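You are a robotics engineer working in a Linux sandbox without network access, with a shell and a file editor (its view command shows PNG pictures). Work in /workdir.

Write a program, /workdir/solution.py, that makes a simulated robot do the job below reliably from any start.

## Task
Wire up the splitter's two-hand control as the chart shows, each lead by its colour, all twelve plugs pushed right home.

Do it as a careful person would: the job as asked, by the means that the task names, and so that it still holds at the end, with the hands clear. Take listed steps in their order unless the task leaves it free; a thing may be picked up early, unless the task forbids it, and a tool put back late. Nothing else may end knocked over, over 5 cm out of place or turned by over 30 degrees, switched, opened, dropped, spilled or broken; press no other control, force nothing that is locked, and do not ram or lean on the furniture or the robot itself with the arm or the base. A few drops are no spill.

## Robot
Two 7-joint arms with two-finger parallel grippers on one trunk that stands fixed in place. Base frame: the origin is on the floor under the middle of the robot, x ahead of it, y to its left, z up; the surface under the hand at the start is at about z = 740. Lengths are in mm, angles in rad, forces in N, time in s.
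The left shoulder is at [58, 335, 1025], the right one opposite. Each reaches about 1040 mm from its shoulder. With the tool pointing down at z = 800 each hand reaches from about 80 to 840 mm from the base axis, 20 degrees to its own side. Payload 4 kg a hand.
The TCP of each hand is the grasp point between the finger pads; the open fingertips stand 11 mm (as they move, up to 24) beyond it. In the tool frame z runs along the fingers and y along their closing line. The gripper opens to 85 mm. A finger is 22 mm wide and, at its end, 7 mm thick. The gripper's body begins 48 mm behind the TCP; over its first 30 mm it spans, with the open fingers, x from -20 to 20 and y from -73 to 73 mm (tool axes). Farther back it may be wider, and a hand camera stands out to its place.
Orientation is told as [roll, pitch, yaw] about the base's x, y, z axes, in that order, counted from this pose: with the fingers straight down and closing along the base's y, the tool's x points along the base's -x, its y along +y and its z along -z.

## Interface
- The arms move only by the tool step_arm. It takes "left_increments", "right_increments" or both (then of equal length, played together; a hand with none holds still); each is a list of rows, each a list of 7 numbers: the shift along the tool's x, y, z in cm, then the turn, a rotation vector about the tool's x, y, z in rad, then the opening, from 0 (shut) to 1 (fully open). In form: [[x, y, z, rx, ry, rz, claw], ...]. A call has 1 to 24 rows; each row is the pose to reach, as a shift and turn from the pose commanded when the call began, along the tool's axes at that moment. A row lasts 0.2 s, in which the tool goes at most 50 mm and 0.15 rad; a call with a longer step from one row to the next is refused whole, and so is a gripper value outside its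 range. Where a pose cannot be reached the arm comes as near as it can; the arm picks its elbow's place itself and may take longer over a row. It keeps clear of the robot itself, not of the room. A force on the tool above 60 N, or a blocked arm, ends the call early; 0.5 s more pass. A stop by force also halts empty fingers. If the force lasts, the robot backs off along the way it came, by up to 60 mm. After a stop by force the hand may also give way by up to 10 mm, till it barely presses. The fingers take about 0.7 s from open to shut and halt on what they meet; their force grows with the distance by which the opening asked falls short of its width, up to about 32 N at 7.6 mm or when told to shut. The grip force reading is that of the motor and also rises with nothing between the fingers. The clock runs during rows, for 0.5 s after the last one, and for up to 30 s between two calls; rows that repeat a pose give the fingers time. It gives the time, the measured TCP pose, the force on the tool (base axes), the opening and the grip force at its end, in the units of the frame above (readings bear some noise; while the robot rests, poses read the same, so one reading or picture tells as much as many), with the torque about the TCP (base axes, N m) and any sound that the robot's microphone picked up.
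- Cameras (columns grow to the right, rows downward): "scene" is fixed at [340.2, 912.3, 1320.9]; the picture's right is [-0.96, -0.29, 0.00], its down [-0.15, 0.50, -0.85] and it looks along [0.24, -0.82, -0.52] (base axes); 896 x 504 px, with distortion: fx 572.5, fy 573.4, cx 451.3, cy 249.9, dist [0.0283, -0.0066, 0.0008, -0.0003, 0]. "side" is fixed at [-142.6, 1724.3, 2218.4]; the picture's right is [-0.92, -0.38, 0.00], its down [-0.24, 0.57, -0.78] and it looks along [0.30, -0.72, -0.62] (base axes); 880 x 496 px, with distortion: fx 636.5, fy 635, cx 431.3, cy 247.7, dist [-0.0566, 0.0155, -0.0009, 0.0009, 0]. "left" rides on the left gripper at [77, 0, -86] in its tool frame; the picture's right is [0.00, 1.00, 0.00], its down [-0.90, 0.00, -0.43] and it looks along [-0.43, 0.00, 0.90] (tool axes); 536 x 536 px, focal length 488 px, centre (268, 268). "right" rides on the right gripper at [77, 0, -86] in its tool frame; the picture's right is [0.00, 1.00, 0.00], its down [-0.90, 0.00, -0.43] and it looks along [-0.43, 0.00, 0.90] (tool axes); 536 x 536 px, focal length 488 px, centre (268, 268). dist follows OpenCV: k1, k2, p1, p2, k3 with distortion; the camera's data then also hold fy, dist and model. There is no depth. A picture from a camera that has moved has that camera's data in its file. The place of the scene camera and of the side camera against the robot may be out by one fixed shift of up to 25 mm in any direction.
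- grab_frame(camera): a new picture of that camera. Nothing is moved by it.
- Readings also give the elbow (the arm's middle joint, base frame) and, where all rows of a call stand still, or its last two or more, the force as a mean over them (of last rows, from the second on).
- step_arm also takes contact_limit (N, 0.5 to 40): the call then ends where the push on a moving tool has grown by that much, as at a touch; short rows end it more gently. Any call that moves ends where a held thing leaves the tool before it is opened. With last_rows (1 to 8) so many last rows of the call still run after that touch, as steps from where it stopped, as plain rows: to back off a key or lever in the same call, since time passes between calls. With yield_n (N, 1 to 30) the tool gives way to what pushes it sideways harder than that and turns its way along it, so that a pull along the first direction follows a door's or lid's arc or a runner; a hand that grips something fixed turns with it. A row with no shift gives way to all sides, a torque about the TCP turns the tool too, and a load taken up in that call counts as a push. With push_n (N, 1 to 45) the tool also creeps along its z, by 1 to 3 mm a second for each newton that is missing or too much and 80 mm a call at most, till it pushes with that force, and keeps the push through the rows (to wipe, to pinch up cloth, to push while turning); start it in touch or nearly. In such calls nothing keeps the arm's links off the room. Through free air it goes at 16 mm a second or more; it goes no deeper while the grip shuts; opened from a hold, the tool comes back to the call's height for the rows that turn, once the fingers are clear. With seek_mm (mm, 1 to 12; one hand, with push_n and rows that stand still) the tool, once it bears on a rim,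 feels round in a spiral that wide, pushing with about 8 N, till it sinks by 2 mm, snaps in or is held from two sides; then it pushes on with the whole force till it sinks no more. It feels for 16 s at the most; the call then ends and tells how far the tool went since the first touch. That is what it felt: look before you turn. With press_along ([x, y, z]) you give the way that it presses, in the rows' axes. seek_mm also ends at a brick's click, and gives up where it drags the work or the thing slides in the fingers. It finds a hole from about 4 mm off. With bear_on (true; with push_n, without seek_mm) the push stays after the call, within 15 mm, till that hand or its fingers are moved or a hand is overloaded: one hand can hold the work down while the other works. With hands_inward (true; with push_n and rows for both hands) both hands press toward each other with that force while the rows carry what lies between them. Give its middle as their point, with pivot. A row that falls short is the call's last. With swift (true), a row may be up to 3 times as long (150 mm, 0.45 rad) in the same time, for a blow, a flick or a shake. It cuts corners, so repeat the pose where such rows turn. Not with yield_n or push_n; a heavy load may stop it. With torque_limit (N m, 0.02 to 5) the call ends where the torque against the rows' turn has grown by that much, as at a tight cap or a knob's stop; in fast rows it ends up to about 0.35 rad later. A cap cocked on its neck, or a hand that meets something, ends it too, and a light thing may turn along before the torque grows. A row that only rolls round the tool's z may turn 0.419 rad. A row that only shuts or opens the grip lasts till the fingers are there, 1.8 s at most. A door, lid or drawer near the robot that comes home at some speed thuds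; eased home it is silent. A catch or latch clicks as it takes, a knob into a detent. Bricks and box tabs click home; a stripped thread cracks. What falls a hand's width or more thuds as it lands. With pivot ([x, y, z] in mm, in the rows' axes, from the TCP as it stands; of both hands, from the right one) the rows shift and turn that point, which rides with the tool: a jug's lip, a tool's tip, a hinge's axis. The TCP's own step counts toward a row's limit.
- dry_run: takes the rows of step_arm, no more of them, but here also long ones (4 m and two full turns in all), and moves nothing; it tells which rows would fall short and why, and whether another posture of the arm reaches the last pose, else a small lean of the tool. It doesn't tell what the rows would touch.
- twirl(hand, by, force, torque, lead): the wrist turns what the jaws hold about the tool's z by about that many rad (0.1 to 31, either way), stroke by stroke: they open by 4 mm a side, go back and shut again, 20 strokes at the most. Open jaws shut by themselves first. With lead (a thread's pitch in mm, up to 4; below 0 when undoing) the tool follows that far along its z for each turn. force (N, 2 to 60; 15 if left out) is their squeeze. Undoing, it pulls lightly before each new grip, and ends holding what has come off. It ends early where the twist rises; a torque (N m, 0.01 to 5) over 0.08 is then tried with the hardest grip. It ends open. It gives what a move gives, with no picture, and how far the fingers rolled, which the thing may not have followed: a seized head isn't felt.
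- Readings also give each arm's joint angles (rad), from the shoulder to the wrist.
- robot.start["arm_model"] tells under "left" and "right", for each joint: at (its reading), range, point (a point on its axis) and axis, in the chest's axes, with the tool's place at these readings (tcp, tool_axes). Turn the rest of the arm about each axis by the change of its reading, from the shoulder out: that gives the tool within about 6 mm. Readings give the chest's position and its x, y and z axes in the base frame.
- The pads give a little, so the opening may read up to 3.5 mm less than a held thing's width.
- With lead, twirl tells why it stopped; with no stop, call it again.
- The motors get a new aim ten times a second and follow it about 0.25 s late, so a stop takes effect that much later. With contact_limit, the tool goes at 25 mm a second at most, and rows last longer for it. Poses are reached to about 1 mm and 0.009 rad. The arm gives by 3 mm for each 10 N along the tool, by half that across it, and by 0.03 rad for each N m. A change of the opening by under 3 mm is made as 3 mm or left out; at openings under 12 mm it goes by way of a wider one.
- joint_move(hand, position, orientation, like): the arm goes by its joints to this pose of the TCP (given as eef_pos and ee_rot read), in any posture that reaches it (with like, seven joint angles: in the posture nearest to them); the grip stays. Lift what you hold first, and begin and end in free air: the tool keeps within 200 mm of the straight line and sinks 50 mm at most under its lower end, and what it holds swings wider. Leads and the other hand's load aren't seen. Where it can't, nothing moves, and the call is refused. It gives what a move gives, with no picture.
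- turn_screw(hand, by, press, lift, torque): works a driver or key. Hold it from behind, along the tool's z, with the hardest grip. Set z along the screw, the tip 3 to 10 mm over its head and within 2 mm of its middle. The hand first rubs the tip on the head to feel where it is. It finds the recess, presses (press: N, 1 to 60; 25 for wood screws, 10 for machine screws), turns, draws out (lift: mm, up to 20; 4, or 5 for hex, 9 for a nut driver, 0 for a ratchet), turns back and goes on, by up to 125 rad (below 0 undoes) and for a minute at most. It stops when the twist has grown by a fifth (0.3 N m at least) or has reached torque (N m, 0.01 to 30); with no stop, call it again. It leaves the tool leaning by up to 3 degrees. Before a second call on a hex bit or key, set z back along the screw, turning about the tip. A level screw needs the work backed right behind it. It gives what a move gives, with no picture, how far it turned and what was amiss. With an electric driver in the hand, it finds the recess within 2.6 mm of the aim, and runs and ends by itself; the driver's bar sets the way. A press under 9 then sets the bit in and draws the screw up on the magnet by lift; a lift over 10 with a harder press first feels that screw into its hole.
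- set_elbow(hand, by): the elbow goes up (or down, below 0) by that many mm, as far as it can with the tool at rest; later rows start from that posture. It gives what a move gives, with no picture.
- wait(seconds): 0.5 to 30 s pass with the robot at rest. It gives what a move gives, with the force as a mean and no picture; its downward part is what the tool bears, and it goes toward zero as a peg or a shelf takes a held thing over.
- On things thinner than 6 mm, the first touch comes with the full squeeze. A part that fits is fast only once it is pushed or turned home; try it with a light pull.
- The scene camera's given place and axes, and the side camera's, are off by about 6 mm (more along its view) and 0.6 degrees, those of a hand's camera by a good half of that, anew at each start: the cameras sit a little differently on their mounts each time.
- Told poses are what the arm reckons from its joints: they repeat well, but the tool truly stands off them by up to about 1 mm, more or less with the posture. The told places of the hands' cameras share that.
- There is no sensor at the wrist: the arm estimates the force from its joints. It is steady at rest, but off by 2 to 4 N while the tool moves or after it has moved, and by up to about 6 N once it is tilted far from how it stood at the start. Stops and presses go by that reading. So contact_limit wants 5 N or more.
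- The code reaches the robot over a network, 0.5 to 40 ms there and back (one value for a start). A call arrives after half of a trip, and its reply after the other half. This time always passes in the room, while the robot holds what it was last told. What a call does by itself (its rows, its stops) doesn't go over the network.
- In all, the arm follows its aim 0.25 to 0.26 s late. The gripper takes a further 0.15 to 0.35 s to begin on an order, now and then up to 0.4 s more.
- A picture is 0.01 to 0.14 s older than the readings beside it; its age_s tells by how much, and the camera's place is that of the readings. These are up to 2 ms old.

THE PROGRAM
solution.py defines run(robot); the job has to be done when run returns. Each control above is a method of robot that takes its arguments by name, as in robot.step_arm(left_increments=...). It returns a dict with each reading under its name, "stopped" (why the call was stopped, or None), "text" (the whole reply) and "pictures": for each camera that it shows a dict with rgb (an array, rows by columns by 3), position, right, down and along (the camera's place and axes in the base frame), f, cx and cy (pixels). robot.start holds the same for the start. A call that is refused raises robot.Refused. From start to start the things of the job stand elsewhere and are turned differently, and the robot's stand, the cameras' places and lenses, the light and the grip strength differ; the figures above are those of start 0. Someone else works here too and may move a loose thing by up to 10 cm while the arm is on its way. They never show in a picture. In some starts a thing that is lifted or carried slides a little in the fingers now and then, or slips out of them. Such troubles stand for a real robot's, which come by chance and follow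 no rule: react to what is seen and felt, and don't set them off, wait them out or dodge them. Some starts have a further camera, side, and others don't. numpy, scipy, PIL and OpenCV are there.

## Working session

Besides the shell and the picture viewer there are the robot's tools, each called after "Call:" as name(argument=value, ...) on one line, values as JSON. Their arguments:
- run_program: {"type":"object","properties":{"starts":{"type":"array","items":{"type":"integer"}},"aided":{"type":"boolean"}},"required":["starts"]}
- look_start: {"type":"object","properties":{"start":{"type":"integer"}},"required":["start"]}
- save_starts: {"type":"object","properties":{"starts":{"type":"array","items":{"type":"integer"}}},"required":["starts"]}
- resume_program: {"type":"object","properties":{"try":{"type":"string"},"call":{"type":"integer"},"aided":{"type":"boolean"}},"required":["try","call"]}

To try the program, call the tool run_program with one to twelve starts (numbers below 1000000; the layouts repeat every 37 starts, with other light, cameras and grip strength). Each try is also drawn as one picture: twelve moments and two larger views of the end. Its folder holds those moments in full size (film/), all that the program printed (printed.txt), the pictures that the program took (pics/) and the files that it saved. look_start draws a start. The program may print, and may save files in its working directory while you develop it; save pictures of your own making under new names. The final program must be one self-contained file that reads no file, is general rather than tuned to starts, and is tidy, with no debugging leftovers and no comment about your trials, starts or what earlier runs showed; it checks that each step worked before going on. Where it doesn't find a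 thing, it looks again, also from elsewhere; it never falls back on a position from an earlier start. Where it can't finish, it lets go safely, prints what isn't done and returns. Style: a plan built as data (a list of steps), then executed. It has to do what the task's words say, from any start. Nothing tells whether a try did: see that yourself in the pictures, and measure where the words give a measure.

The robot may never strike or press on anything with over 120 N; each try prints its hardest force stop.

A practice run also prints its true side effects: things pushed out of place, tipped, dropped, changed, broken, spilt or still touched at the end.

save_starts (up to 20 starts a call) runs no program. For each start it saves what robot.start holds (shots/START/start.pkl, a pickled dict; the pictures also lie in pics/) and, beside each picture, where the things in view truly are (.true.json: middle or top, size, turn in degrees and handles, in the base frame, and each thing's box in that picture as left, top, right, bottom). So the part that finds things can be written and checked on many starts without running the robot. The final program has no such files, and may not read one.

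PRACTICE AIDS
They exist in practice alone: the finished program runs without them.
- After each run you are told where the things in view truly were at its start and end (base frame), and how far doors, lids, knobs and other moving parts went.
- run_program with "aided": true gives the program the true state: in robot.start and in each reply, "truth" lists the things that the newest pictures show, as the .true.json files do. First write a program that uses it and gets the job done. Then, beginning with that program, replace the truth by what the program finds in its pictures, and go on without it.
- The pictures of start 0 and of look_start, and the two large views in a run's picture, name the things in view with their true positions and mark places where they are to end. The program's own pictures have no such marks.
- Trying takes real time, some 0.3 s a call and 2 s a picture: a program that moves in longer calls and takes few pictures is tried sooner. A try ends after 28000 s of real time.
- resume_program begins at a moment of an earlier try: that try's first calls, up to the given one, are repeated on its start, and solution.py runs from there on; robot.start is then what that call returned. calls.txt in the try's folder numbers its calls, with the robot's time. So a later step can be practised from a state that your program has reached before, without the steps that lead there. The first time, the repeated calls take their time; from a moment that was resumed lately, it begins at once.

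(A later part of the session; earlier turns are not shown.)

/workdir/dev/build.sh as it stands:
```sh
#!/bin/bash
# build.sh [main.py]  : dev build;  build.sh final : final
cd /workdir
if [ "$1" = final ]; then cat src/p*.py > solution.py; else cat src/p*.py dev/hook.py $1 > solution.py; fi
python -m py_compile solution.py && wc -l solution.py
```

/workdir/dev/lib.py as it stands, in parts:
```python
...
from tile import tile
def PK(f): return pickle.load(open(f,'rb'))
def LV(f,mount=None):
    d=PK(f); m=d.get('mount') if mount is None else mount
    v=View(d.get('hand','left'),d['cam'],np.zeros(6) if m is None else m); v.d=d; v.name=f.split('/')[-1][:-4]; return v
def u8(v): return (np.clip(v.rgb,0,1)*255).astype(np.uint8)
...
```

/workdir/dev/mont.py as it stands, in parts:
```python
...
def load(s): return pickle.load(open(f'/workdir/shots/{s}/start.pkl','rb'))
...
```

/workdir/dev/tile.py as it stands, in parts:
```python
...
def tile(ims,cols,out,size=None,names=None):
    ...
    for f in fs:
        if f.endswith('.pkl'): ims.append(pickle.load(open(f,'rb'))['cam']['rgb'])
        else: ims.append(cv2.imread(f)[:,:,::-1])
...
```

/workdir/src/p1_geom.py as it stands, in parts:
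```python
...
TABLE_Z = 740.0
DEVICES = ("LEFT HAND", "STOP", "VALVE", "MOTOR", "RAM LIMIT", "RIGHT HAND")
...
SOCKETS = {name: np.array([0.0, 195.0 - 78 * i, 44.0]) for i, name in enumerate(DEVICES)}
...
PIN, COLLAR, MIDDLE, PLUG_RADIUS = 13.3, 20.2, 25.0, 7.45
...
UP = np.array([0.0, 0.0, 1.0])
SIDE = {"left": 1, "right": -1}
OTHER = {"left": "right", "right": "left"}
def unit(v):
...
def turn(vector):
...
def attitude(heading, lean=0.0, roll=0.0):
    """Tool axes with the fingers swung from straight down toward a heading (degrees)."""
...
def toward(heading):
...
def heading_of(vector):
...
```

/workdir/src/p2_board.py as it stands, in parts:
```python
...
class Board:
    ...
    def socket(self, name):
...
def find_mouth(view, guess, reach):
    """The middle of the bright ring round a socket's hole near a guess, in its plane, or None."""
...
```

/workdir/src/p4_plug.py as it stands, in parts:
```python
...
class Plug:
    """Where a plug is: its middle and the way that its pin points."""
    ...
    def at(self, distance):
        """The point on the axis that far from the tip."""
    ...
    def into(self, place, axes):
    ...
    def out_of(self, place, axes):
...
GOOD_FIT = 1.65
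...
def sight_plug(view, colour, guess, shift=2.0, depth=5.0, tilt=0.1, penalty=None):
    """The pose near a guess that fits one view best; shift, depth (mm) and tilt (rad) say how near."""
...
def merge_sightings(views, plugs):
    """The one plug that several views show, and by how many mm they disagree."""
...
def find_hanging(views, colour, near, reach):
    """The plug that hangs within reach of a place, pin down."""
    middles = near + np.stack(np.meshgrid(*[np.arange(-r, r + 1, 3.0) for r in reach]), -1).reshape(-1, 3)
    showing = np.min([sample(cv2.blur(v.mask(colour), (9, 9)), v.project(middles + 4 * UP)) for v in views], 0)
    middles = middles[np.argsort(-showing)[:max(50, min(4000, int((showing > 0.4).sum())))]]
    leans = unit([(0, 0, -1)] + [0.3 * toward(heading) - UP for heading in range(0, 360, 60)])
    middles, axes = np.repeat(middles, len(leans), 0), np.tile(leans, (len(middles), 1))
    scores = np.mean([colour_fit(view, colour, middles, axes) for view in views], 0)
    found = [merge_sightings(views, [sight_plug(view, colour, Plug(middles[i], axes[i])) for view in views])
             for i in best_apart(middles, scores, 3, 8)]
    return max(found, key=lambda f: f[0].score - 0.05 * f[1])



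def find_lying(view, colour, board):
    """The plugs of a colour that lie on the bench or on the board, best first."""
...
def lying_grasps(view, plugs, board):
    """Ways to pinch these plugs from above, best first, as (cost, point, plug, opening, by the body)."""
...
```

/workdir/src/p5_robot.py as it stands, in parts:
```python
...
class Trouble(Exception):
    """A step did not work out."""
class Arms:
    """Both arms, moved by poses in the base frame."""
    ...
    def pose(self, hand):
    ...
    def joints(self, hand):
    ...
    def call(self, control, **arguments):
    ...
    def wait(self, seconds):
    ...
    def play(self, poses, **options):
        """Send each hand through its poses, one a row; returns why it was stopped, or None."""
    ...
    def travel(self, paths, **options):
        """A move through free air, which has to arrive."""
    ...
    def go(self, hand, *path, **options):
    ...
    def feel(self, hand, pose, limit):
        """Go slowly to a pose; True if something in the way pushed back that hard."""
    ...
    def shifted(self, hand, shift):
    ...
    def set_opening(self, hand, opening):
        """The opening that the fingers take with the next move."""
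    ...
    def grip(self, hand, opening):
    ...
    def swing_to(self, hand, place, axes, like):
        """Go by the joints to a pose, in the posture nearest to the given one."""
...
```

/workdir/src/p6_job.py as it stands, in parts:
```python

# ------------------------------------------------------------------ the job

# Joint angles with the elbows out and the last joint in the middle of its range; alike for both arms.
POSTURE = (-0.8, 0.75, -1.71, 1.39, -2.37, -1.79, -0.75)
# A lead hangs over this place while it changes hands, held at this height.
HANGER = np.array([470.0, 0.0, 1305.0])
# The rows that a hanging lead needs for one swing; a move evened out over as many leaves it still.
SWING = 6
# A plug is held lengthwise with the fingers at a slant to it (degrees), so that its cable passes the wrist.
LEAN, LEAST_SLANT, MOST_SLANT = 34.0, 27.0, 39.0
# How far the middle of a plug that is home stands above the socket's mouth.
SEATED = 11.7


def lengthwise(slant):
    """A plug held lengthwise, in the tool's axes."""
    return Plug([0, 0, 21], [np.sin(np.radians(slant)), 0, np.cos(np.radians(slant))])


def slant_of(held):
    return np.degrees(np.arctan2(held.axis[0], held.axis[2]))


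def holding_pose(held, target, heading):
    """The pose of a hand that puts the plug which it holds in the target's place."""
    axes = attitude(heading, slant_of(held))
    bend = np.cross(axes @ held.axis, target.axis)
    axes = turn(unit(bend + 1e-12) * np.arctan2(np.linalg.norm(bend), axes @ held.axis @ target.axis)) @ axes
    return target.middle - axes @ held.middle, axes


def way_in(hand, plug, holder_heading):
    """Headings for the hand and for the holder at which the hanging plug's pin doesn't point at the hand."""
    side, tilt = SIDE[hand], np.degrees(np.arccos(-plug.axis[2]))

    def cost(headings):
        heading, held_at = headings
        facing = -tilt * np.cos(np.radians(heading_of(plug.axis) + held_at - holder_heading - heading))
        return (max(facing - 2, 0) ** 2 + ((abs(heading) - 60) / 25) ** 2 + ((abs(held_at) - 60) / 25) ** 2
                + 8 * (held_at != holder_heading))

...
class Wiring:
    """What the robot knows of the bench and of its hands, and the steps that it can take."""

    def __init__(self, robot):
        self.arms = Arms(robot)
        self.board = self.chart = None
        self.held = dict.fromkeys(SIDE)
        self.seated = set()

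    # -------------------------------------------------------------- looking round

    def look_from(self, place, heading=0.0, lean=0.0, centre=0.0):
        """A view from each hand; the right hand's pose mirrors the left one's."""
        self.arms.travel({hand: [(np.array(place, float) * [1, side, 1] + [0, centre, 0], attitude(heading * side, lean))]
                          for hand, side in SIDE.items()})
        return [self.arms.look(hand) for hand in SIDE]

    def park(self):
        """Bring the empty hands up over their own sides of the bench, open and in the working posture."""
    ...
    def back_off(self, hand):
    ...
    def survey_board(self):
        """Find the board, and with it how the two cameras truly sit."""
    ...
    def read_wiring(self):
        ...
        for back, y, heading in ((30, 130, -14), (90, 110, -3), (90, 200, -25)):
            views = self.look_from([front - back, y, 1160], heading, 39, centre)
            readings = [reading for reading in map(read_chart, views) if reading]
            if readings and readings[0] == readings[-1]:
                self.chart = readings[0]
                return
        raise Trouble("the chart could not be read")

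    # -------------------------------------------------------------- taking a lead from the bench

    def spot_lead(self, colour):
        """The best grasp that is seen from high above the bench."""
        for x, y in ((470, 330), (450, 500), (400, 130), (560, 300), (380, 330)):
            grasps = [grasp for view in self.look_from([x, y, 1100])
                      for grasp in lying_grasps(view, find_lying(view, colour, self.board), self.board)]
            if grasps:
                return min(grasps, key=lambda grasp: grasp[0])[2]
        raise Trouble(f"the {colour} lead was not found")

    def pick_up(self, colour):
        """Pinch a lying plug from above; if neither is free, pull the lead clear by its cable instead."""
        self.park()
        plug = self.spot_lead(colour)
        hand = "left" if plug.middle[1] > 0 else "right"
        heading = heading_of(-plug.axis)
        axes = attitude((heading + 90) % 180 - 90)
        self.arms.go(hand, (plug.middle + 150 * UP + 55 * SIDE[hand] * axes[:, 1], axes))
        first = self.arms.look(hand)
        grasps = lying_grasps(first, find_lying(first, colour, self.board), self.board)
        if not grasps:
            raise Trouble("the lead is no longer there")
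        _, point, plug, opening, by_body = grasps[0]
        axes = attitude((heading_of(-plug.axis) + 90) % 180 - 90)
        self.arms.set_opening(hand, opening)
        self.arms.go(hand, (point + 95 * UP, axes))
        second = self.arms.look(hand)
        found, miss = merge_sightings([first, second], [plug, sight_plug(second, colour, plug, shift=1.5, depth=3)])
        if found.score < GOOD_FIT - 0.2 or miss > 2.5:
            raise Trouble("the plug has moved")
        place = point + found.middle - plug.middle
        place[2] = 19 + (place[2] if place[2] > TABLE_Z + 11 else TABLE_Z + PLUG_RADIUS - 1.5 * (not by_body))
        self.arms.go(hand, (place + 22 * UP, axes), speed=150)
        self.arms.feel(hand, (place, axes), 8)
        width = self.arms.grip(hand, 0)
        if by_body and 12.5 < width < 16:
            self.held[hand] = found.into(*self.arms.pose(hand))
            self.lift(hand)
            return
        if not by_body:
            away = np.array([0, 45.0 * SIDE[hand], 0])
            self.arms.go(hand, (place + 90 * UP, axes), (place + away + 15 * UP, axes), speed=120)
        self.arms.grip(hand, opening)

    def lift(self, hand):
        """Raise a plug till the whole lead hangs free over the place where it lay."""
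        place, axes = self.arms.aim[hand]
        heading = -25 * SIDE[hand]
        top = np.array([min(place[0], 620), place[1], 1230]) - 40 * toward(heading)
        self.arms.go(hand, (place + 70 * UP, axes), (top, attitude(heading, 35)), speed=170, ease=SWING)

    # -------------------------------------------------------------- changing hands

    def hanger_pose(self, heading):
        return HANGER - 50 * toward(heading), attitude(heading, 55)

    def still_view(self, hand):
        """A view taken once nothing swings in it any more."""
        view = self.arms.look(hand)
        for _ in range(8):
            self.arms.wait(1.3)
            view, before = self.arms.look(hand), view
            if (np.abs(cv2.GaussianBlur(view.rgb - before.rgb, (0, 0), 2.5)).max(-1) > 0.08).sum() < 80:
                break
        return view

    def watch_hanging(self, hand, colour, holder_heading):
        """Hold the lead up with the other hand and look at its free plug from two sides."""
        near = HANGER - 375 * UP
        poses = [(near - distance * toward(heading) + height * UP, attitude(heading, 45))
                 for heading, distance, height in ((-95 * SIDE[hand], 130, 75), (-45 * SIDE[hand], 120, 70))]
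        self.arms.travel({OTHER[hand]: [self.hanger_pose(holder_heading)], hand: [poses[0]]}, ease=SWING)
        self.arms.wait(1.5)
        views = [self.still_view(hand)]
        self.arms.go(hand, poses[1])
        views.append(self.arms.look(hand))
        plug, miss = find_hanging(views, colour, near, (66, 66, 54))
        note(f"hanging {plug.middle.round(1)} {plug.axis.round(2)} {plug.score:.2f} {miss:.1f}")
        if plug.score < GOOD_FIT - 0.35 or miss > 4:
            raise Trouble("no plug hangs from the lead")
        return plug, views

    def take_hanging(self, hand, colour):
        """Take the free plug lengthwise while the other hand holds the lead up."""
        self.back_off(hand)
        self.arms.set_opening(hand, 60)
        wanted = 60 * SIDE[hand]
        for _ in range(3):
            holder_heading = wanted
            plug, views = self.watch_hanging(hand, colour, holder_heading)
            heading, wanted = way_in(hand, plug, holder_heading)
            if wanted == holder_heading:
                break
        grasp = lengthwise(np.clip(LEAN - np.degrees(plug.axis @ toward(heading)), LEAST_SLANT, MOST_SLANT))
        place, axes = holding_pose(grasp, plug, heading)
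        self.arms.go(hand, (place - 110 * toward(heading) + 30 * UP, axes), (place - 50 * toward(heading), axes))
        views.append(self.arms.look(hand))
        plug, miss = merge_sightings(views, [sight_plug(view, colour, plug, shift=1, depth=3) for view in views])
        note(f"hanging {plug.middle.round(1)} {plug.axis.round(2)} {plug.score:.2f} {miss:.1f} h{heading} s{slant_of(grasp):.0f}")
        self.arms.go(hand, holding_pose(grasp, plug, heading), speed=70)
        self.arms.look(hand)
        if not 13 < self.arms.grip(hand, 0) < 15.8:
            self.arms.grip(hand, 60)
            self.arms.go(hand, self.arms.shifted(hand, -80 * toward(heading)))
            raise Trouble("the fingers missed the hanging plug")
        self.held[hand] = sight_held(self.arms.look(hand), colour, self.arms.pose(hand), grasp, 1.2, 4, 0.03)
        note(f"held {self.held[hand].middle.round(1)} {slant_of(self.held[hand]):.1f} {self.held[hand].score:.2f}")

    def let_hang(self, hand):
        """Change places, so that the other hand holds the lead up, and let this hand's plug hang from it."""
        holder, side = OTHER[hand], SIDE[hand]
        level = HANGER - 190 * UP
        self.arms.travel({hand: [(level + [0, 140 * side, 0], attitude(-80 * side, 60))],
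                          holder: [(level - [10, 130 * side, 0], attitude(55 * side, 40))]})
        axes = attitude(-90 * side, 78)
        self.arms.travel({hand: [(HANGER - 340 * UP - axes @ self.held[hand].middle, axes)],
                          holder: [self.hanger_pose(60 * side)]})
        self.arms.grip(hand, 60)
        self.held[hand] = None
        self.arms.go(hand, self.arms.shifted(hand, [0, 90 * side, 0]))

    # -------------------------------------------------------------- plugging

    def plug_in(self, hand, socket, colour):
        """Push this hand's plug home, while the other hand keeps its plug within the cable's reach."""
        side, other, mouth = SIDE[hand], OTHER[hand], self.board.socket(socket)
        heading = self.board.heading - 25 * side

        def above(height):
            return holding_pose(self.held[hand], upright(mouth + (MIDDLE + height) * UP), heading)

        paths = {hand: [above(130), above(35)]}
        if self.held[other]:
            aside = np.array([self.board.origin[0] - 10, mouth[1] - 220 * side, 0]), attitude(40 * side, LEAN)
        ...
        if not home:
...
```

```bash
cd /workdir && python - <<'E'
import re
s=open('src/p6_job.py').read()
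head=s[:s.index('# ------------------------------------------------------------------ the job')]
look=s[s.index('    # -------------------------------------------------------------- looking round'):s.index('    # -------------------------------------------------------------- taking a lead from the bench')]
new=head+'''# ------------------------------------------------------------------ the job

# Joint angles with the elbows out and the last joint in the middle of its range; alike for both arms.
POSTURE = (-0.8, 0.75, -1.71, 1.39, -2.37, -1.79, -0.75)
WATCHING_POSTURE = (-0.6, 1.2, -2.1, 1.6, -2.2, -1.5, 0.3)
# A lead is held up here while it changes hands, and its free plug then hangs about that far below.
HANGER, DROP = np.array([480.0, 0.0, 1340.0]), 365.0
# The rows that a hanging lead needs for one swing; a move evened out over as many leaves it still.
SWING = 6
# A plug is held lengthwise with the fingers at a slant to it (degrees), so that its cable passes the wrist.
LEAN, LEAST_SLANT, MOST_SLANT = 36.0, 28.0, 38.0
# How far the middle of a plug that is home stands above the socket's mouth.
SEATED = 11.7


def lengthwise(slant):
    """A plug held lengthwise, in the tool's axes."""
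    return Plug([0, 0, 20.5], [np.sin(np.radians(slant)), 0, np.cos(np.radians(slant))])


def slant_of(held):
    return np.degrees(np.arctan2(held.axis[0], held.axis[2]))


def pinched(plug, hand_pose):
    """A plug in the tool's axes once the fingers have shut on it."""
    plug = plug.into(*hand_pose)
    return Plug(plug.middle * [1, 0, 1], plug.axis * [1, 0, 1], plug.score)


def holding_pose(held, target, heading):
    """The pose of a hand that puts the plug which it holds in the target's place."""
    axes = attitude(heading, slant_of(held))
    bend = np.cross(axes @ held.axis, target.axis)
    axes = turn(unit(bend + 1e-12) * np.arctan2(np.linalg.norm(bend), axes @ held.axis @ target.axis)) @ axes
    return target.middle - axes @ held.middle, axes


def way_in(hand, plug):
    """The heading from which to take a hanging plug, so that its pin doesn't point at the hand."""
    def cost(heading):
        away, aside = (np.degrees(plug.axis @ toward(heading + quarter)) for quarter in (0, 90))
        return min(away - 1, 0) ** 2 + (aside / 10) ** 2 + ((heading * SIDE[hand] + 55) / 30) ** 2

    return min(SIDE[hand] * np.arange(-120, 16, 5), key=cost)


def upright(middle):
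    return Plug(middle, -UP)


class Wiring:
    """What the robot knows of the bench and of its hands, and the steps that it can take."""

    def __init__(self, robot):
        self.arms = Arms(robot)
        self.board = self.chart = None
        self.held = dict.fromkeys(SIDE)
        self.seated = set()

'''+look+'''    # -------------------------------------------------------------- taking a lead from the bench

    def spot_lead(self, colour):
        """The best grasp that is seen from high above the bench."""
        for x, y in ((470, 330), (450, 500), (400, 130), (560, 300), (380, 330)):
            grasps = [grasp for view in self.look_from([x, y, 1100])
                      for grasp in lying_grasps(view, find_lying(view, colour, self.board), self.board)]
            if grasps:
                return min(grasps, key=lambda grasp: grasp[0])[2]
        raise Trouble(f"the {colour} lead was not found")

    def way_round(self, hand, place, heading, lean=0.0):
        """A path for fingers that point down, which turns the way round that the last joint allows."""
        start, axes = self.arms.aim[hand]
        now, joint = heading_of(-axes[:, 0]), SIDE[hand] * np.degrees(self.arms.joints(hand)[6])
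        heading = now + joint - np.clip((joint + now - heading + 180) % 360 - 180, -170, 170)
        return ((start + place) / 2, attitude((now + heading) / 2, lean / 2)), (place, attitude(heading, lean))

    def pick_up(self, colour):
        """Pinch a lying plug from above; if neither is free, pull the lead clear by its cable instead."""
        self.park()
        plug = self.spot_lead(colour)
        hand = "left" if plug.middle[1] > 0 else "right"
        heading = heading_of(-plug.axis)
        beside = plug.middle + 150 * UP + 55 * toward(heading + 90 * SIDE[hand])
        self.arms.go(hand, *self.way_round(hand, beside, heading))
        first = self.arms.look(hand)
        grasps = lying_grasps(first, find_lying(first, colour, self.board), self.board)
        if not grasps:
            raise Trouble("the lead is no longer there")
        _, point, plug, opening, by_body = grasps[0]
        self.arms.set_opening(hand, opening)
        self.arms.go(hand, *self.way_round(hand, point + 95 * UP, heading_of(-plug.axis)))
        second, axes = self.arms.look(hand), self.arms.aim[hand][1]
        found, miss = merge_sightings([first, second], [plug, sight_plug(second, colour, plug, shift=1.5, depth=3)])
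        note(f"lying {found.middle.round(1)} {found.axis.round(2)} {found.score:.2f} {miss:.1f} {by_body} {opening}")
        if found.score < GOOD_FIT - 0.2 or miss > 2.5:
            raise Trouble("the plug has moved")
        place = point + found.middle - plug.middle
        place[2] = 19 + (place[2] if place[2] > TABLE_Z + 11 else TABLE_Z + PLUG_RADIUS - 1.5 * (not by_body))
        self.arms.go(hand, (place + 22 * UP, axes), speed=150)
        self.arms.feel(hand, (place, axes), 8)
        width = self.arms.grip(hand, 0)
        if by_body and 12.5 < width < 16:
            self.held[hand] = pinched(found, self.arms.pose(hand))
            self.lift(hand)
            return
        if not by_body:
            away = np.array([0, 45.0 * SIDE[hand], 0])
            self.arms.go(hand, (place + 90 * UP, axes), (place + away + 15 * UP, axes), speed=120)
        self.arms.grip(hand, opening)

    def lift(self, hand):
        """Raise a plug till the whole lead hangs free over the place where it was."""
        place, axes = self.arms.aim[hand]
        top = np.array([np.clip(place[0], 470, 580), place[1], 1290])
        self.arms.go(hand, (place + 70 * UP, axes), *self.way_round(hand, top, -15 * SIDE[hand], 50),
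                     speed=170, ease=SWING)

    # -------------------------------------------------------------- changing hands

    def hanger_pose(self, holder):
        heading = -60 * SIDE[holder]
        return HANGER - 30 * toward(heading), attitude(heading, 55)

    def watching_pose(self, hand, heading):
        return HANGER - (DROP - 115) * UP - 125 * toward(heading * SIDE[hand]), attitude(heading * SIDE[hand], 34)

    def still_view(self, hand):
        """A view taken once nothing swings in it any more."""
        view = self.arms.look(hand)
        for _ in range(9):
            self.arms.wait(1.3)
            view, before = self.arms.look(hand), view
            if (np.abs(cv2.GaussianBlur(view.rgb - before.rgb, (0, 0), 2.5)).max(-1) > 0.08).sum() < 80:
                break
        return view

    def watch_hanging(self, hand, colour):
        """Hold the lead up with the other hand and look at its free plug from two sides."""
        self.arms.go(OTHER[hand], self.hanger_pose(OTHER[hand]), ease=SWING)
        self.arms.set_opening(hand, 60)
        self.back_off(hand)
        self.arms.swing_to(hand, *self.watching_pose(hand, -90), WATCHING_POSTURE)
        views = [self.still_view(hand)]
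        self.arms.go(hand, self.watching_pose(hand, -30))
        views.append(self.arms.look(hand))
        plug, miss = find_hanging(views, colour, HANGER - DROP * UP, (75, 75, 66))
        note(f"hanging {plug.middle.round(1)} {plug.axis.round(2)} {plug.score:.2f} {miss:.1f}")
        if plug.score < GOOD_FIT - 0.55 or miss > 4:
            raise Trouble("no plug hangs from the lead")
        return plug, views

    def take_hanging(self, hand, colour):
        """Take the free plug lengthwise while the other hand holds the lead up."""
        plug, views = self.watch_hanging(hand, colour)
        heading = way_in(hand, plug)
        back = -toward(heading)
        grasp = lengthwise(np.clip(LEAN + np.degrees(plug.axis @ back), LEAST_SLANT, MOST_SLANT))
        place, axes = holding_pose(grasp, plug, heading)
        self.arms.go(hand, (place + 110 * back + 30 * UP, axes), (place + 50 * back, axes))
        views.append(self.arms.look(hand))
        plug, miss = merge_sightings(views, [sight_plug(view, colour, plug, shift=1, depth=3) for view in views])
        note(f"hanging {plug.middle.round(1)} {plug.axis.round(2)} {plug.score:.2f} {miss:.1f} h{heading} s{slant_of(grasp):.0f}")
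        self.arms.go(hand, holding_pose(grasp, plug, heading), speed=70)
        self.arms.look(hand)  # dev
        if not 13 < self.arms.grip(hand, 0) < 15.8:
            self.arms.grip(hand, 60)
            self.arms.go(hand, self.arms.shifted(hand, 80 * back))
            raise Trouble("the fingers missed the hanging plug")
        self.held[hand] = pinched(plug, self.arms.pose(hand))
        self.arms.look(hand)  # dev

    def let_hang(self, hand):
        """Change places, so that the other hand holds the lead up, and let this hand's plug hang from it."""
        holder, side = OTHER[hand], SIDE[hand]
        level = HANGER - 190 * UP
        self.arms.travel({hand: [(level + [0, 140 * side, 0], attitude(-90 * side, 60))],
                          holder: [(level - [10, 130 * side, 0], attitude(55 * side, 40))]})
        self.arms.call("set_elbow", hand=hand, by=100.0)
        axes = attitude(-90 * side, min(slant_of(self.held[hand]), 86))
        self.arms.travel({hand: [(HANGER - (DROP + 5) * UP - axes @ self.held[hand].middle, axes)],
                          holder: [self.hanger_pose(holder)]})
        self.arms.look(hand)  # dev
        self.arms.grip(hand, 60)
        self.held[hand] = None
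        self.arms.go(hand, self.arms.shifted(hand, [0, 90 * side, 0]), self.watching_pose(hand, -90))

    # -------------------------------------------------------------- plugging

    def inspect(self):
        self.arms.travel({hand: [(np.array([450, 85 * side, 1020.0]), attitude(-52 * side, 40))] for hand, side in SIDE.items()})
        return [self.arms.look(hand) for hand in SIDE]

    def push_home(self, hand, poses, force, **options):
        """Press the plug down through these poses; True if it was heard to snap in."""
        self.arms.sounds.clear()
        self.arms.play({hand: poses}, push_n=force, press_along=[*map(float, self.arms.aim[hand][1].T @ -UP)], **options)
        return any("snap" in sound for sound in self.arms.sounds)

    def plug_in(self, hand, socket, colour):
        """Push this hand's plug home, while the other hand keeps its plug within the cable's reach."""
        side, other, mouth = SIDE[hand], OTHER[hand], self.board.socket(socket)
        heading = self.board.heading - 25 * side

        def above(height):
            return holding_pose(self.held[hand], upright(mouth + (MIDDLE + height) * UP), heading)

        def depth():
            return (mouth - self.held[hand].out_of(*self.arms.pose(hand)).at(0))[2]

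        paths = {hand: [above(130), above(35)]}
        if self.held[other]:
            self.inspect()  # dev
            aside = np.array([self.board.origin[0] - 10, mouth[1] - 220 * side, 0]), attitude(40 * side, LEAN)
            paths[other] = [(aside[0] + z * UP, aside[1]) for z in (1010, 950)]
        self.arms.travel(paths)
        view = self.arms.look(hand)
        seen = find_mouth(view, mouth, 3)
        note(f"mouth {socket} {None if seen is None else (seen - mouth).round(1)}")
        mouth = mouth if seen is None else seen
        self.arms.go(hand, above(4), speed=60)
        self.arms.look(hand)  # dev
        home = self.push_home(hand, [above(4)] * 3, 24, seek_mm=3)
        note(f"pushed {socket} {depth():.1f} {self.arms.sounds}")
        self.arms.look(hand)  # dev
        for force, reach in ((26, 2.0), (32, 3.0)):
            if not home and 2 < depth() < 17:
                place, axes = above(-depth())
                circle = [(place + reach * toward(heading + 45 * k), axes) for k in range(2, 12)]
                home = self.push_home(hand, [*circle, (place, axes)], force)
                note(f"wiggled {socket} {depth():.1f} {self.arms.sounds}")
                self.arms.look(hand)  # dev
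        if not home:
            self.arms.go(hand, self.arms.shifted(hand, 45 * UP), speed=60)
            raise Trouble("the plug did not go home")
        self.seated.add(socket)
        self.let_go(hand)

    def let_go(self, hand):
        self.arms.grip(hand, 28)
        self.held[hand] = None
        place, axes = self.arms.aim[hand]
        self.arms.go(hand, (place - 60 * axes[:, 2], axes), speed=100)
        self.arms.go(hand, (np.array([470, place[1] + 200 * SIDE[hand], 1020]), attitude(-25 * SIDE[hand], 20)))

    def unplug(self, hand, socket):
        """Pull a plug out again and hold the lead up by it."""
        self.park()
        grasp, heading = lengthwise(LEAN), self.board.heading - 25 * SIDE[hand]
        place, axes = holding_pose(grasp, upright(self.board.socket(socket) + SEATED * UP), heading)
        self.arms.set_opening(hand, 28)
        self.arms.go(hand, (place - 130 * axes[:, 2], axes), (place - 45 * axes[:, 2], axes))
        self.arms.feel(hand, (place, axes), 8)
        self.seated.discard(socket)
        if not 13 < self.arms.grip(hand, 0) < 15.8:
            self.let_go(hand)
            raise Trouble("the plug is no longer in its socket")
        self.held[hand] = grasp
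        self.arms.go(hand, self.arms.shifted(hand, 30 * UP), speed=30)
        self.lift(hand)

    def wire(self, colour):
        """Take the next step that this lead needs, again and again, till both of its plugs are home."""
        sockets = dict(zip(SIDE, sorted(self.chart[colour], key=lambda name: -SOCKETS[name][1])))
        for _ in range(14):
            for hand in SIDE:
                if self.arms.opening(hand) < 9:
                    self.held[hand] = None
            to_do = sorted((hand for hand in SIDE if sockets[hand] not in self.seated), key=lambda h: sockets[h] in DEVICES)
            holding = [hand for hand in SIDE if self.held[hand]]
            ready = [hand for hand in holding if 20 < slant_of(self.held[hand]) < 44]
            try:
                if not to_do:
                    return
                if set(to_do) <= set(ready):
                    self.plug_in(to_do[0], sockets[to_do[0]], colour)
                elif len(to_do) == 1:
                    self.unplug(OTHER[to_do[0]], sockets[OTHER[to_do[0]]])
                elif len(holding) == 2:
                    self.let_hang(next(hand for hand in holding if hand not in ready))
                elif holding:
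                    self.take_hanging(OTHER[holding[0]], colour)
                else:
                    self.pick_up(colour)
            except Trouble as trouble:
                print(f"{colour} lead: {trouble}")
        raise Trouble(f"the {colour} lead is not wired")
'''
open('src/p6_job.py','w').write(new)
s=open('src/p4_plug.py').read()
s=s.replace("leans = unit([(0, 0, -1)] + [0.3 * toward(heading) - UP for heading in range(0, 360, 60)])","leans = unit([(0, 0, -1)] + [tilt * toward(heading) - UP for tilt, step in ((0.25, 60), (0.55, 30))\n                                 for heading in range(0, 360, step)])")
s=s.replace("min(4000, int","min(2500, int")
open('src/p4_plug.py','w').write(s)
E
cat > dev/hook.py <<'E'


# ---- dev hook
import pickle, time, os, builtins, traceback
LOG=open('log.txt','a',buffering=1); T0=time.time()
def note(*a): LOG.write('>> '+' '.join(map(str,a))+'\n')
def print(*a): note('PRINT',*a); builtins.print(*a)
class Spy:
    def __init__(s,robot):
        s.r=robot; s.start=robot.start; s.Refused=robot.Refused; s.n=0; s.tag=''; s.last=dict(robot.start); s.truth=None; s.job=None; s.colour=''
    def __getattr__(s,name):
        f=getattr(s.r,name)
        def g(**k):
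            st=[x.name for x in traceback.extract_stack()[:-1]]; tag='/'.join([x for x in st[st.index('run')+1:] if x not in('look','call','play','move','travel','go','<listcomp>','<dictcomp>','<genexpr>','wire','g','wrap')][-2:])
            try: o=f(**k)
            except Exception as e:
                s.n+=1; LOG.write(f'#{s.n} {tag} REFUSED {e}\n'); raise
            s.n+=1
            if name=='grab_frame':
                c=k['camera']; s.truth=o.get('truth'); p=dict(o['pictures'][c]); j=s.job
                if 'still_view' in tag and getattr(s,'prev',('',''))[0]==tag and os.path.exists(s.prev[1]): os.remove(s.prev[1])
                s.prev=(tag,f'p{s.n:04d}_{c}.pkl'); p['rgb']=cv2.imencode('.png',np.asarray(p['rgb']))[1]
                pickle.dump({'cam':p,'hand':c,'st':{a:b for a,b in s.last.items() if a not in('pictures','truth','text','arm_model')},'truth':s.truth,'tag':tag,'colour':s.colour,'mount':j and j.arms.mounts.get(c),'board':j and j.board and j.board.pose,'held':j and {h:v and (v.middle,v.axis) for h,v in j.held.items()},'seated':j and set(j.seated)},open(s.prev[1],'wb'))
                tr=' '.join(f"{[round(x) for x in t['centre']]}t{t['tilt']}".replace(' ','') for t in s.truth or [] if t['name']==s.colour+' plug')
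                ih=''
                for h in SIDE:
                    if j and j.held.get(h) and tr:
                        e=j.held[h].out_of(*j.arms.pose(h)); t=min((t for t in s.truth if t['name']==s.colour+' plug'),key=lambda t:np.linalg.norm(t['centre']-e.middle))
                        ih+=f" {h[0]}err{np.round(j.arms.pose(h)[1].T@(t['centre']-e.middle),1).tolist()}t{t['tilt']-np.degrees(np.arccos(abs(e.axis[2]))):+.0f}".replace(', ',',')
                LOG.write(f'#{s.n} pic {c} {tag} {tr}{ih}\n')
            elif name!='dry_run':
                s.last.update(o); hs=[h for h in SIDE if h+'_increments' in k or k.get('hand')==h]
                LOG.write(f"#{s.n} {tag} t={o['time']:.0f}/{time.time()-T0:.0f} "+' | '.join(f"{h[0]} {np.round(o[h+'_eef_pos']).astype(int).tolist()} F{np.round(o[h+'_wrist_force']).astype(int).tolist()} op{o[h+'_opening']} j{np.round(o[h+'_joint angles'],1).tolist()} e{o[h+'_elbow'][2]:.0f}".replace(', ',',') for h in hs)+' '+(o['stopped'] or '')[:110]+' '+str(o.get('heard') or '')+'\n')
                if 'push_n' in k: LOG.write('   '+str([b for a,b in o.items() if 'first touch' in a])+'\n')
            return o
        return g
E
cat > dev/m_one.py <<'E'

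def run(robot):
    spy=Spy(robot); w=Wiring(spy); spy.job=w
    global find_hanging
    real=find_hanging
    def helped(views,colour,near,reach):
        plug,miss=real(views,colour,near,reach)
        ts=[t for t in spy.truth or [] if t['name']==colour+' plug' and t['centre'][2]<1150]
        if ts and np.linalg.norm(ts[0]['centre']-plug.middle)>3:
            note('BAD find_hanging',plug.middle.round(),plug.score)
            plug,miss=real(views,colour,np.array(ts[0]['centre']),(3,3,3))
        if ts: plug.score+=10
        return plug,miss
    find_hanging=helped
    w.park(); w.survey_board(); w.read_wiring(); note(w.board.pose.round(2))
    for c in ('white','red','green','blue','yellow','orange'):
        spy.colour=c; w.wire(c)
    w.park(); spy.colour=''
    f,c=w.board.origin[:2]
    w.look_from([f+10,110,1000],0,0,c); w.look_from([f-60,130,960],-10,35,c); w.look_from([f-20,200,960],-60,35,c)
E
python - <<'E'
s=open('/workdir/dev/lib.py').read()
s=s.replace("def PK(f): return pickle.load(open(f,'rb'))","def PK(f):\n    d=pickle.load(open(f,'rb'))\n    if np.ndim(d['cam']['rgb'])<3: d['cam']['rgb']=cv2.imdecode(d['cam']['rgb'],1)\n    return d")
open('/workdir/dev/lib.py','w').write(s)
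s=open('/workdir/dev/tile.py').read()
s=s.replace("ims.append(pickle.load(open(f,'rb'))['cam']['rgb'])","im=pickle.load(open(f,'rb'))['cam']['rgb']; ims.append(im if im.ndim==3 else cv2.imdecode(im,1))")
open('/workdir/dev/tile.py','w').write(s)
E
dev/build.sh dev/m_one.py; df -h /workdir | tail -1
```

```text
995 solution.py
/dev/vda        252G  2.6G   79G   4% /
```

Call:
run_program(starts=[0,3], aided=true)

```text
start 0: the program crashed; ended at 927 s after 662 calls; force stops 0; side effects: hc orange a is still touched; hc orange is still touched; picture: runs/013_start0/film.png
truly, at the start (base frame, mm): green lead middle [605.0, 405.0, 743.0]; green plug middle [479.0, 420.0, 747.0], turned -89.0 degrees; green plug middle [479.0, 386.0, 747.0], turned -89.0 degrees; yellow lead middle [621.0, -466.0, 743.0]; yellow plug middle [514.0, -397.0, 747.0], turned -116.0 degrees; yellow plug middle [499.0, -427.0, 747.0], turned -116.0 degrees; white lead middle [740.0, 292.0, 743.0]; white plug middle [630.0, 337.0, 747.0], turned -123.0 degrees; white plug middle [612.0, 308.0, 747.0], turned -123.0 degrees; red lead middle [602.0, -226.0, 743.0]; red plug middle [476.0, -212.0, 747.0], turned -89.0 degrees; red plug middle [476.0, -246.0, 747.0], turned -89.0 degrees; orange lead middle [725.0, 529.0, 743.0]; orange plug middle [604.0, 487.0, 747.0], turned -64.0 degrees; orange plug middle [620.0, 457.0, 747.0], turned -64.0 degrees; blue lead middle [706.0, -290.0, 743.0]
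truly, at the end (base frame, mm): green lead middle [605.0, 118.0, 828.0]; green plug middle [582.0, 89.0, 796.0], turned 8.0 degrees; green plug middle [699.0, 155.0, 812.0], turned -98.0 degrees; yellow lead middle [688.0, 210.0, 804.0]; yellow plug middle [582.0, 245.0, 796.0], turned -172.0 degrees; yellow plug middle [699.0, 113.0, 812.0], turned -21.0 degrees; white lead middle [632.0, -21.0, 818.0]; white plug middle [699.0, 70.0, 812.0], turned 138.0 degrees; white plug middle [582.0, -67.0, 796.0], turned 100.0 degrees; red lead middle [602.0, 101.0, 824.0]; red plug middle [699.0, 29.0, 812.0], turned -80.0 degrees; red plug middle [582.0, 167.0, 796.0], turned 168.0 degrees; orange lead middle [609.0, -80.0, 836.0]; orange plug middle [582.0, -148.0, 828.0], turned 10.0 degrees; orange plug middle [699.0, -13.0, 812.0], turned -99.0 degrees; blue lead middle [676.0, 44.0, 821.0]
red lead: the left hand fell short of its aim
green lead: the right hand fell short of its aim
blue lead: the right hand fell short of its aim
blue lead: the right hand fell short of its aim
yellow lead: the right hand fell short of its aim
orange lead: the right hand fell short of its aim
orange lead: the right hand fell short of its aim
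orange lead: the right hand fell short of its aim
orange lead: the right hand fell short of its aim
orange lead: the right hand fell short of its aim
orange lead: the right hand fell short of its aim
orange lead: the right hand fell short of its aim
orange lead: the right hand fell short of its aim
orange lead: the right hand fell short of its aim
Traceback (most recent call last):
  File "solution.py", line 992, in run
    spy.colour=c; w.wire(c)
                  ~~~~~~^^^
  File "solution.py", line 939, in wire
    raise Trouble(f"the {colour} lead is not wired")
<run_path>.Trouble: the orange lead is not wired

start 3: the program ran to its end; ended at 804 s after 581 calls; force stops 0; side effects: none; picture: runs/013_start3/film.png
truly, at the start (base frame, mm): green lead middle [559.0, 343.0, 744.0]; green plug middle [437.0, 364.0, 747.0], turned -89.0 degrees; green plug middle [428.0, 331.0, 747.0], turned -92.0 degrees; yellow lead middle [623.0, -478.0, 743.0]; yellow plug middle [510.0, -418.0, 747.0], turned -110.0 degrees; yellow plug middle [498.0, -450.0, 747.0], turned -110.0 degrees; white lead middle [519.0, 274.0, 743.0]; white plug middle [396.0, 233.0, 747.0], turned -57.0 degrees; white plug middle [415.0, 205.0, 747.0], turned -57.0 degrees; red lead middle [496.0, -271.0, 744.0]; red plug middle [397.0, -190.0, 747.0], turned -116.0 degrees; red plug middle [382.0, -220.0, 747.0], turned -116.0 degrees; orange lead middle [557.0, 392.0, 744.0]; orange plug middle [437.0, 438.0, 747.0], turned -104.0 degrees; orange plug middle [432.0, 405.0, 747.0], turned -102.0 degrees; blue lead middle [549.0, -407.0, 743.0]
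truly, at the end (base frame, mm): green lead middle [635.0, 16.0, 828.0]; green plug middle [649.0, 105.0, 812.0], turned -158.0 degrees; green plug middle [532.0, 39.0, 796.0], turned -12.0 degrees; yellow lead middle [560.0, 130.0, 828.0]; yellow plug middle [649.0, 63.0, 812.0], turned -85.0 degrees; yellow plug middle [532.0, 195.0, 796.0], turned 171.0 degrees; white lead middle [634.0, -89.0, 807.0]; white plug middle [649.0, 21.0, 812.0], turned 159.0 degrees; white plug middle [532.0, -117.0, 796.0], turned 2.0 degrees; red lead middle [576.0, 21.0, 816.0]; red plug middle [649.0, -21.0, 812.0], turned -77.0 degrees; red plug middle [532.0, 117.0, 796.0], turned -174.0 degrees; orange lead middle [559.0, -130.0, 830.0]; orange plug middle [532.0, -195.0, 796.0], turned 7.0 degrees; orange plug middle [649.0, -63.0, 814.0], turned -97.0 degrees; blue lead middle [614.0, -4.0, 827.0]
white lead: the right hand fell short of its aim
white lead: the left hand fell short of its aim
blue lead: the left hand fell short of its aim
orange lead: the left hand fell short of its aim
```

```bash
cd /workdir; for s in 0 3; do echo == $s; grep -B1 "fell short" runs/013_start$s/log.txt | grep -v -e "^--" -e PRINT | cut -c1-260 | head -8; grep -E "BAD|pushed|wiggled|REFUSED|hanging.* h-?[0-9]" runs/013_start$s/log.txt | cut -c4-100 | sed 's/  */ /g'; done
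```

```text
== 0
#189 plug_in/let_go t=271/463 l [542,186,846] F[1,1,-1] op28.5 j[-0.5,0.8,-1.0,2.2,-1.1,-0.5,-1.6] e1327  
#291 plug_in/let_go t=412/704 r [543,69,837] F[2,-2,-2] op28.5 j[0.2,1.0,-0.9,1.8,-1.4,-0.8,-1.6] e1273  
#369 plug_in t=523/883 r [692,-60,850] F[1,-1,-1] op14.4 j[-0.1,1.1,-1.2,1.4,-1.8,-0.9,-0.8] e1214  
#382 plug_in/let_go t=546/941 r [665,-72,859] F[1,-2,0] op28.5 j[-0.2,1.0,-1.1,1.6,-1.8,-0.8,-0.9] e1247  
#470 plug_in/let_go t=664/1207 r [665,97,850] F[1,-2,-2] op28.5 j[0.2,1.1,-1.0,1.2,-1.8,-1.0,-0.9] e1206  
#574 plug_in t=797/1485 r [574,-152,836] F[2,-2,-1] op14.8 j[-0.3,0.8,-0.9,2.1,-1.2,-0.5,-1.6] e1316  
#585 plug_in t=818/1531 r [573,-152,836] F[1,-2,-1] op14.8 j[-0.3,0.8,-0.9,2.1,-1.2,-0.5,-1.6] e1320  
#596 plug_in t=834/1566 r [572,-152,836] F[1,-2,-2] op14.8 j[-0.3,0.8,-0.9,2.1,-1.2,-0.5,-1.6] e1317  
hanging [511.6 -37.2 961.6] [-0.16 -0.21 -0.97] 0.77 1.6 h-15 s38
hanging [471.9 18.3 991. ] [-0.42 0.08 -0.9 ] 1.29 1.4 h-105 s34
pushed C 13.1 ['snap']
pushed RAM LIMIT 10.1 ['snap']
hanging [510.4 35.4 952.8] [-0.01 -0.04 -1. ] 2.15 1.2 h-55 s35
BAD find_hanging [427. 8. 979.] 2.032687334299818
hanging [427.2 2.9 978.1] [ 0.5 -0.04 -0.87] 2.03 5.7 h15 s28
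pushed D 11.6 ['snap']
pushed STOP 7.9 []
wiggled STOP 13.3 ['snap']
hanging [511.7 -38.7 955.7] [-0.02 0.04 -1. ] 2.05 0.2 h55 s35
hanging [431.5 -6.6 975.1] [ 0.49 0.07 -0.87] 2.05 1.2 h-10 s28
pushed A 14.1 ['snap']
pushed VALVE 7.0 []
wiggled VALVE 9.2 []
wiggled VALVE 15.8 ['snap']
hanging [505.1 41.1 946.8] [-0.07 -0.01 -1. ] 2.08 0.7 h-90 s36
hanging [486.1 -16.3 977.8] [-0.34 0.32 -0.89] 2.13 0.9 h105 s28
pushed F 8.6 []
wiggled F 9.3 []
wiggled F 14.5 []
pushed F 11.7 []
wiggled F 17.7 ['snap']
pushed MOTOR 12.7 ['snap']
hanging [500. 40.2 952.3] [-0.02 -0.04 -1. ] 2.13 0.7 h-55 s35
hanging [479.4 -15.1 981.8] [-0.43 0.19 -0.89] 2.10 0.7 h110 s28
pushed B 8.1 []
wiggled B 9.7 []
wiggled B 18.0 ['snap']
pushed LEFT HAND 12.7 ['snap']
hanging [508.4 -36.3 952.3] [-0.02 0.04 -1. ] 2.02 0.3 h55 s35
hanging [431.3 -7. 973.1] [ 0.49 0.08 -0.87] 2.05 1.3 h-10 s28
pushed E 14.4 ['snap']
pushed RIGHT HAND 7.3 []
wiggled RIGHT HAND 8.8 []
wiggled RIGHT HAND 15.7 []
pushed RIGHT HAND 15.3 []
wiggled RIGHT HAND 15.7 []
wiggled RIGHT HAND 15.9 []
pushed RIGHT HAND 14.8 []
wiggled RIGHT HAND 15.7 []
wiggled RIGHT HAND 15.8 []
pushed RIGHT HAND 15.4 []
wiggled RIGHT HAND 16.1 []
wiggled RIGHT HAND 16.1 []
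pushed RIGHT HAND 15.1 []
wiggled RIGHT HAND 15.7 []
wiggled RIGHT HAND 15.9 []
pushed RIGHT HAND 15.2 []
wiggled RIGHT HAND 15.7 []
wiggled RIGHT HAND 15.9 []
pushed RIGHT HAND 15.2 []
wiggled RIGHT HAND 15.7 []
wiggled RIGHT HAND 16.0 []
pushed RIGHT HAND 15.4 []
wiggled RIGHT HAND 15.8 []
wiggled RIGHT HAND 15.9 []
pushed RIGHT HAND 15.5 []
wiggled RIGHT HAND 15.8 []
wiggled RIGHT HAND 15.9 []
== 3
#51 take_hanging t=87/122 r [526,-142,1002] F[1,2,2] op60.1 j[-0.1,1.2,-1.0,0.6,-3.0,-2.1,1.0] e1190  
#102 plug_in/let_go t=156/241 l [606,43,854] F[0,0,1] op28.3 j[-0.1,1.0,-1.1,1.8,-1.5,-0.9,-1.3] e1254  
#373 plug_in/let_go t=521/862 l [492,-19,847] F[-1,0,2] op28.3 j[0.1,0.9,-1.0,2.0,-1.4,-0.9,-1.8] e1296  
#560 plug_in/let_go t=772/1378 l [615,-45,860] F[-1,-1,2] op28.3 j[-1.9,-1.2,-1.8,1.5,-1.4,1.0,-2.4] e1191  
BAD find_hanging [490. 12. 913.] 1.0546862974216245
BAD find_hanging [ 554. 6. 1021.] 1.1660205340013403
hanging [492.7 -52.6 956.8] [ 0.1 -0.14 -0.98] 0.96 3.5 h20 s34
BAD find_hanging [479. 13. 986.] 1.5728553908584217
hanging [479.2 13.8 985.8] [-0.43 -0.07 -0.9 ] 1.57 2.4 h-85 s33
pushed C 9.8 []
wiggled C 10.5 []
wiggled C 15.5 ['snap']
pushed RAM LIMIT 15.0 ['snap']
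hanging [514.7 24.5 958.1] [-0.06 0.02 -1. ] 2.13 1.3 h-110 s36
hanging [432.3 -1. 977.7] [ 0.38 -0.28 -0.88] 2.05 0.8 h0 s28
pushed D 13.4 ['snap']
pushed STOP 13.0 ['snap']
hanging [502.3 -40.4 956.1] [-0.03 0.04 -1. ] 2.04 0.7 h60 s35
hanging [481. 13.8 981.2] [-0.4 -0.22 -0.89] 2.02 1.9 h-110 s28
pushed A 14.8 ['snap']
pushed VALVE 13.0 ['snap']
hanging [490.3 43.3 950.7] [ 0.04 -0.03 -1. ] 1.99 1.2 h-55 s33
hanging [493.3 -8.2 979.4] [-0.47 -0.15 -0.87] 2.06 1.0 h110 s35
pushed F 13.0 ['snap']
pushed MOTOR 12.0 []
wiggled MOTOR 13.6 ['snap']
BAD find_hanging [510. 34. 948.] 2.007390279439478
hanging [508.4 36.6 952.1] [-0. -0.07 -1. ] 2.01 1.3 h-55 s33
hanging [429.3 9.4 975.3] [ 0.5 -0.05 -0.87] 2.11 0.7 h15 s28
pushed B 13.4 ['snap']
pushed LEFT HAND 13.6 ['snap']
hanging [509.3 -34.6 956.4] [-0.02 0.04 -1. ] 2.11 1.0 h60 s35
hanging [428.1 -6.4 974.3] [ 0.5 0.1 -0.86] 2.03 1.6 h-10 s28
pushed E 10.4 []
wiggled E 10.8 []
wiggled E 13.9 ['snap']
pushed RIGHT HAND 12.8 ['snap']
```

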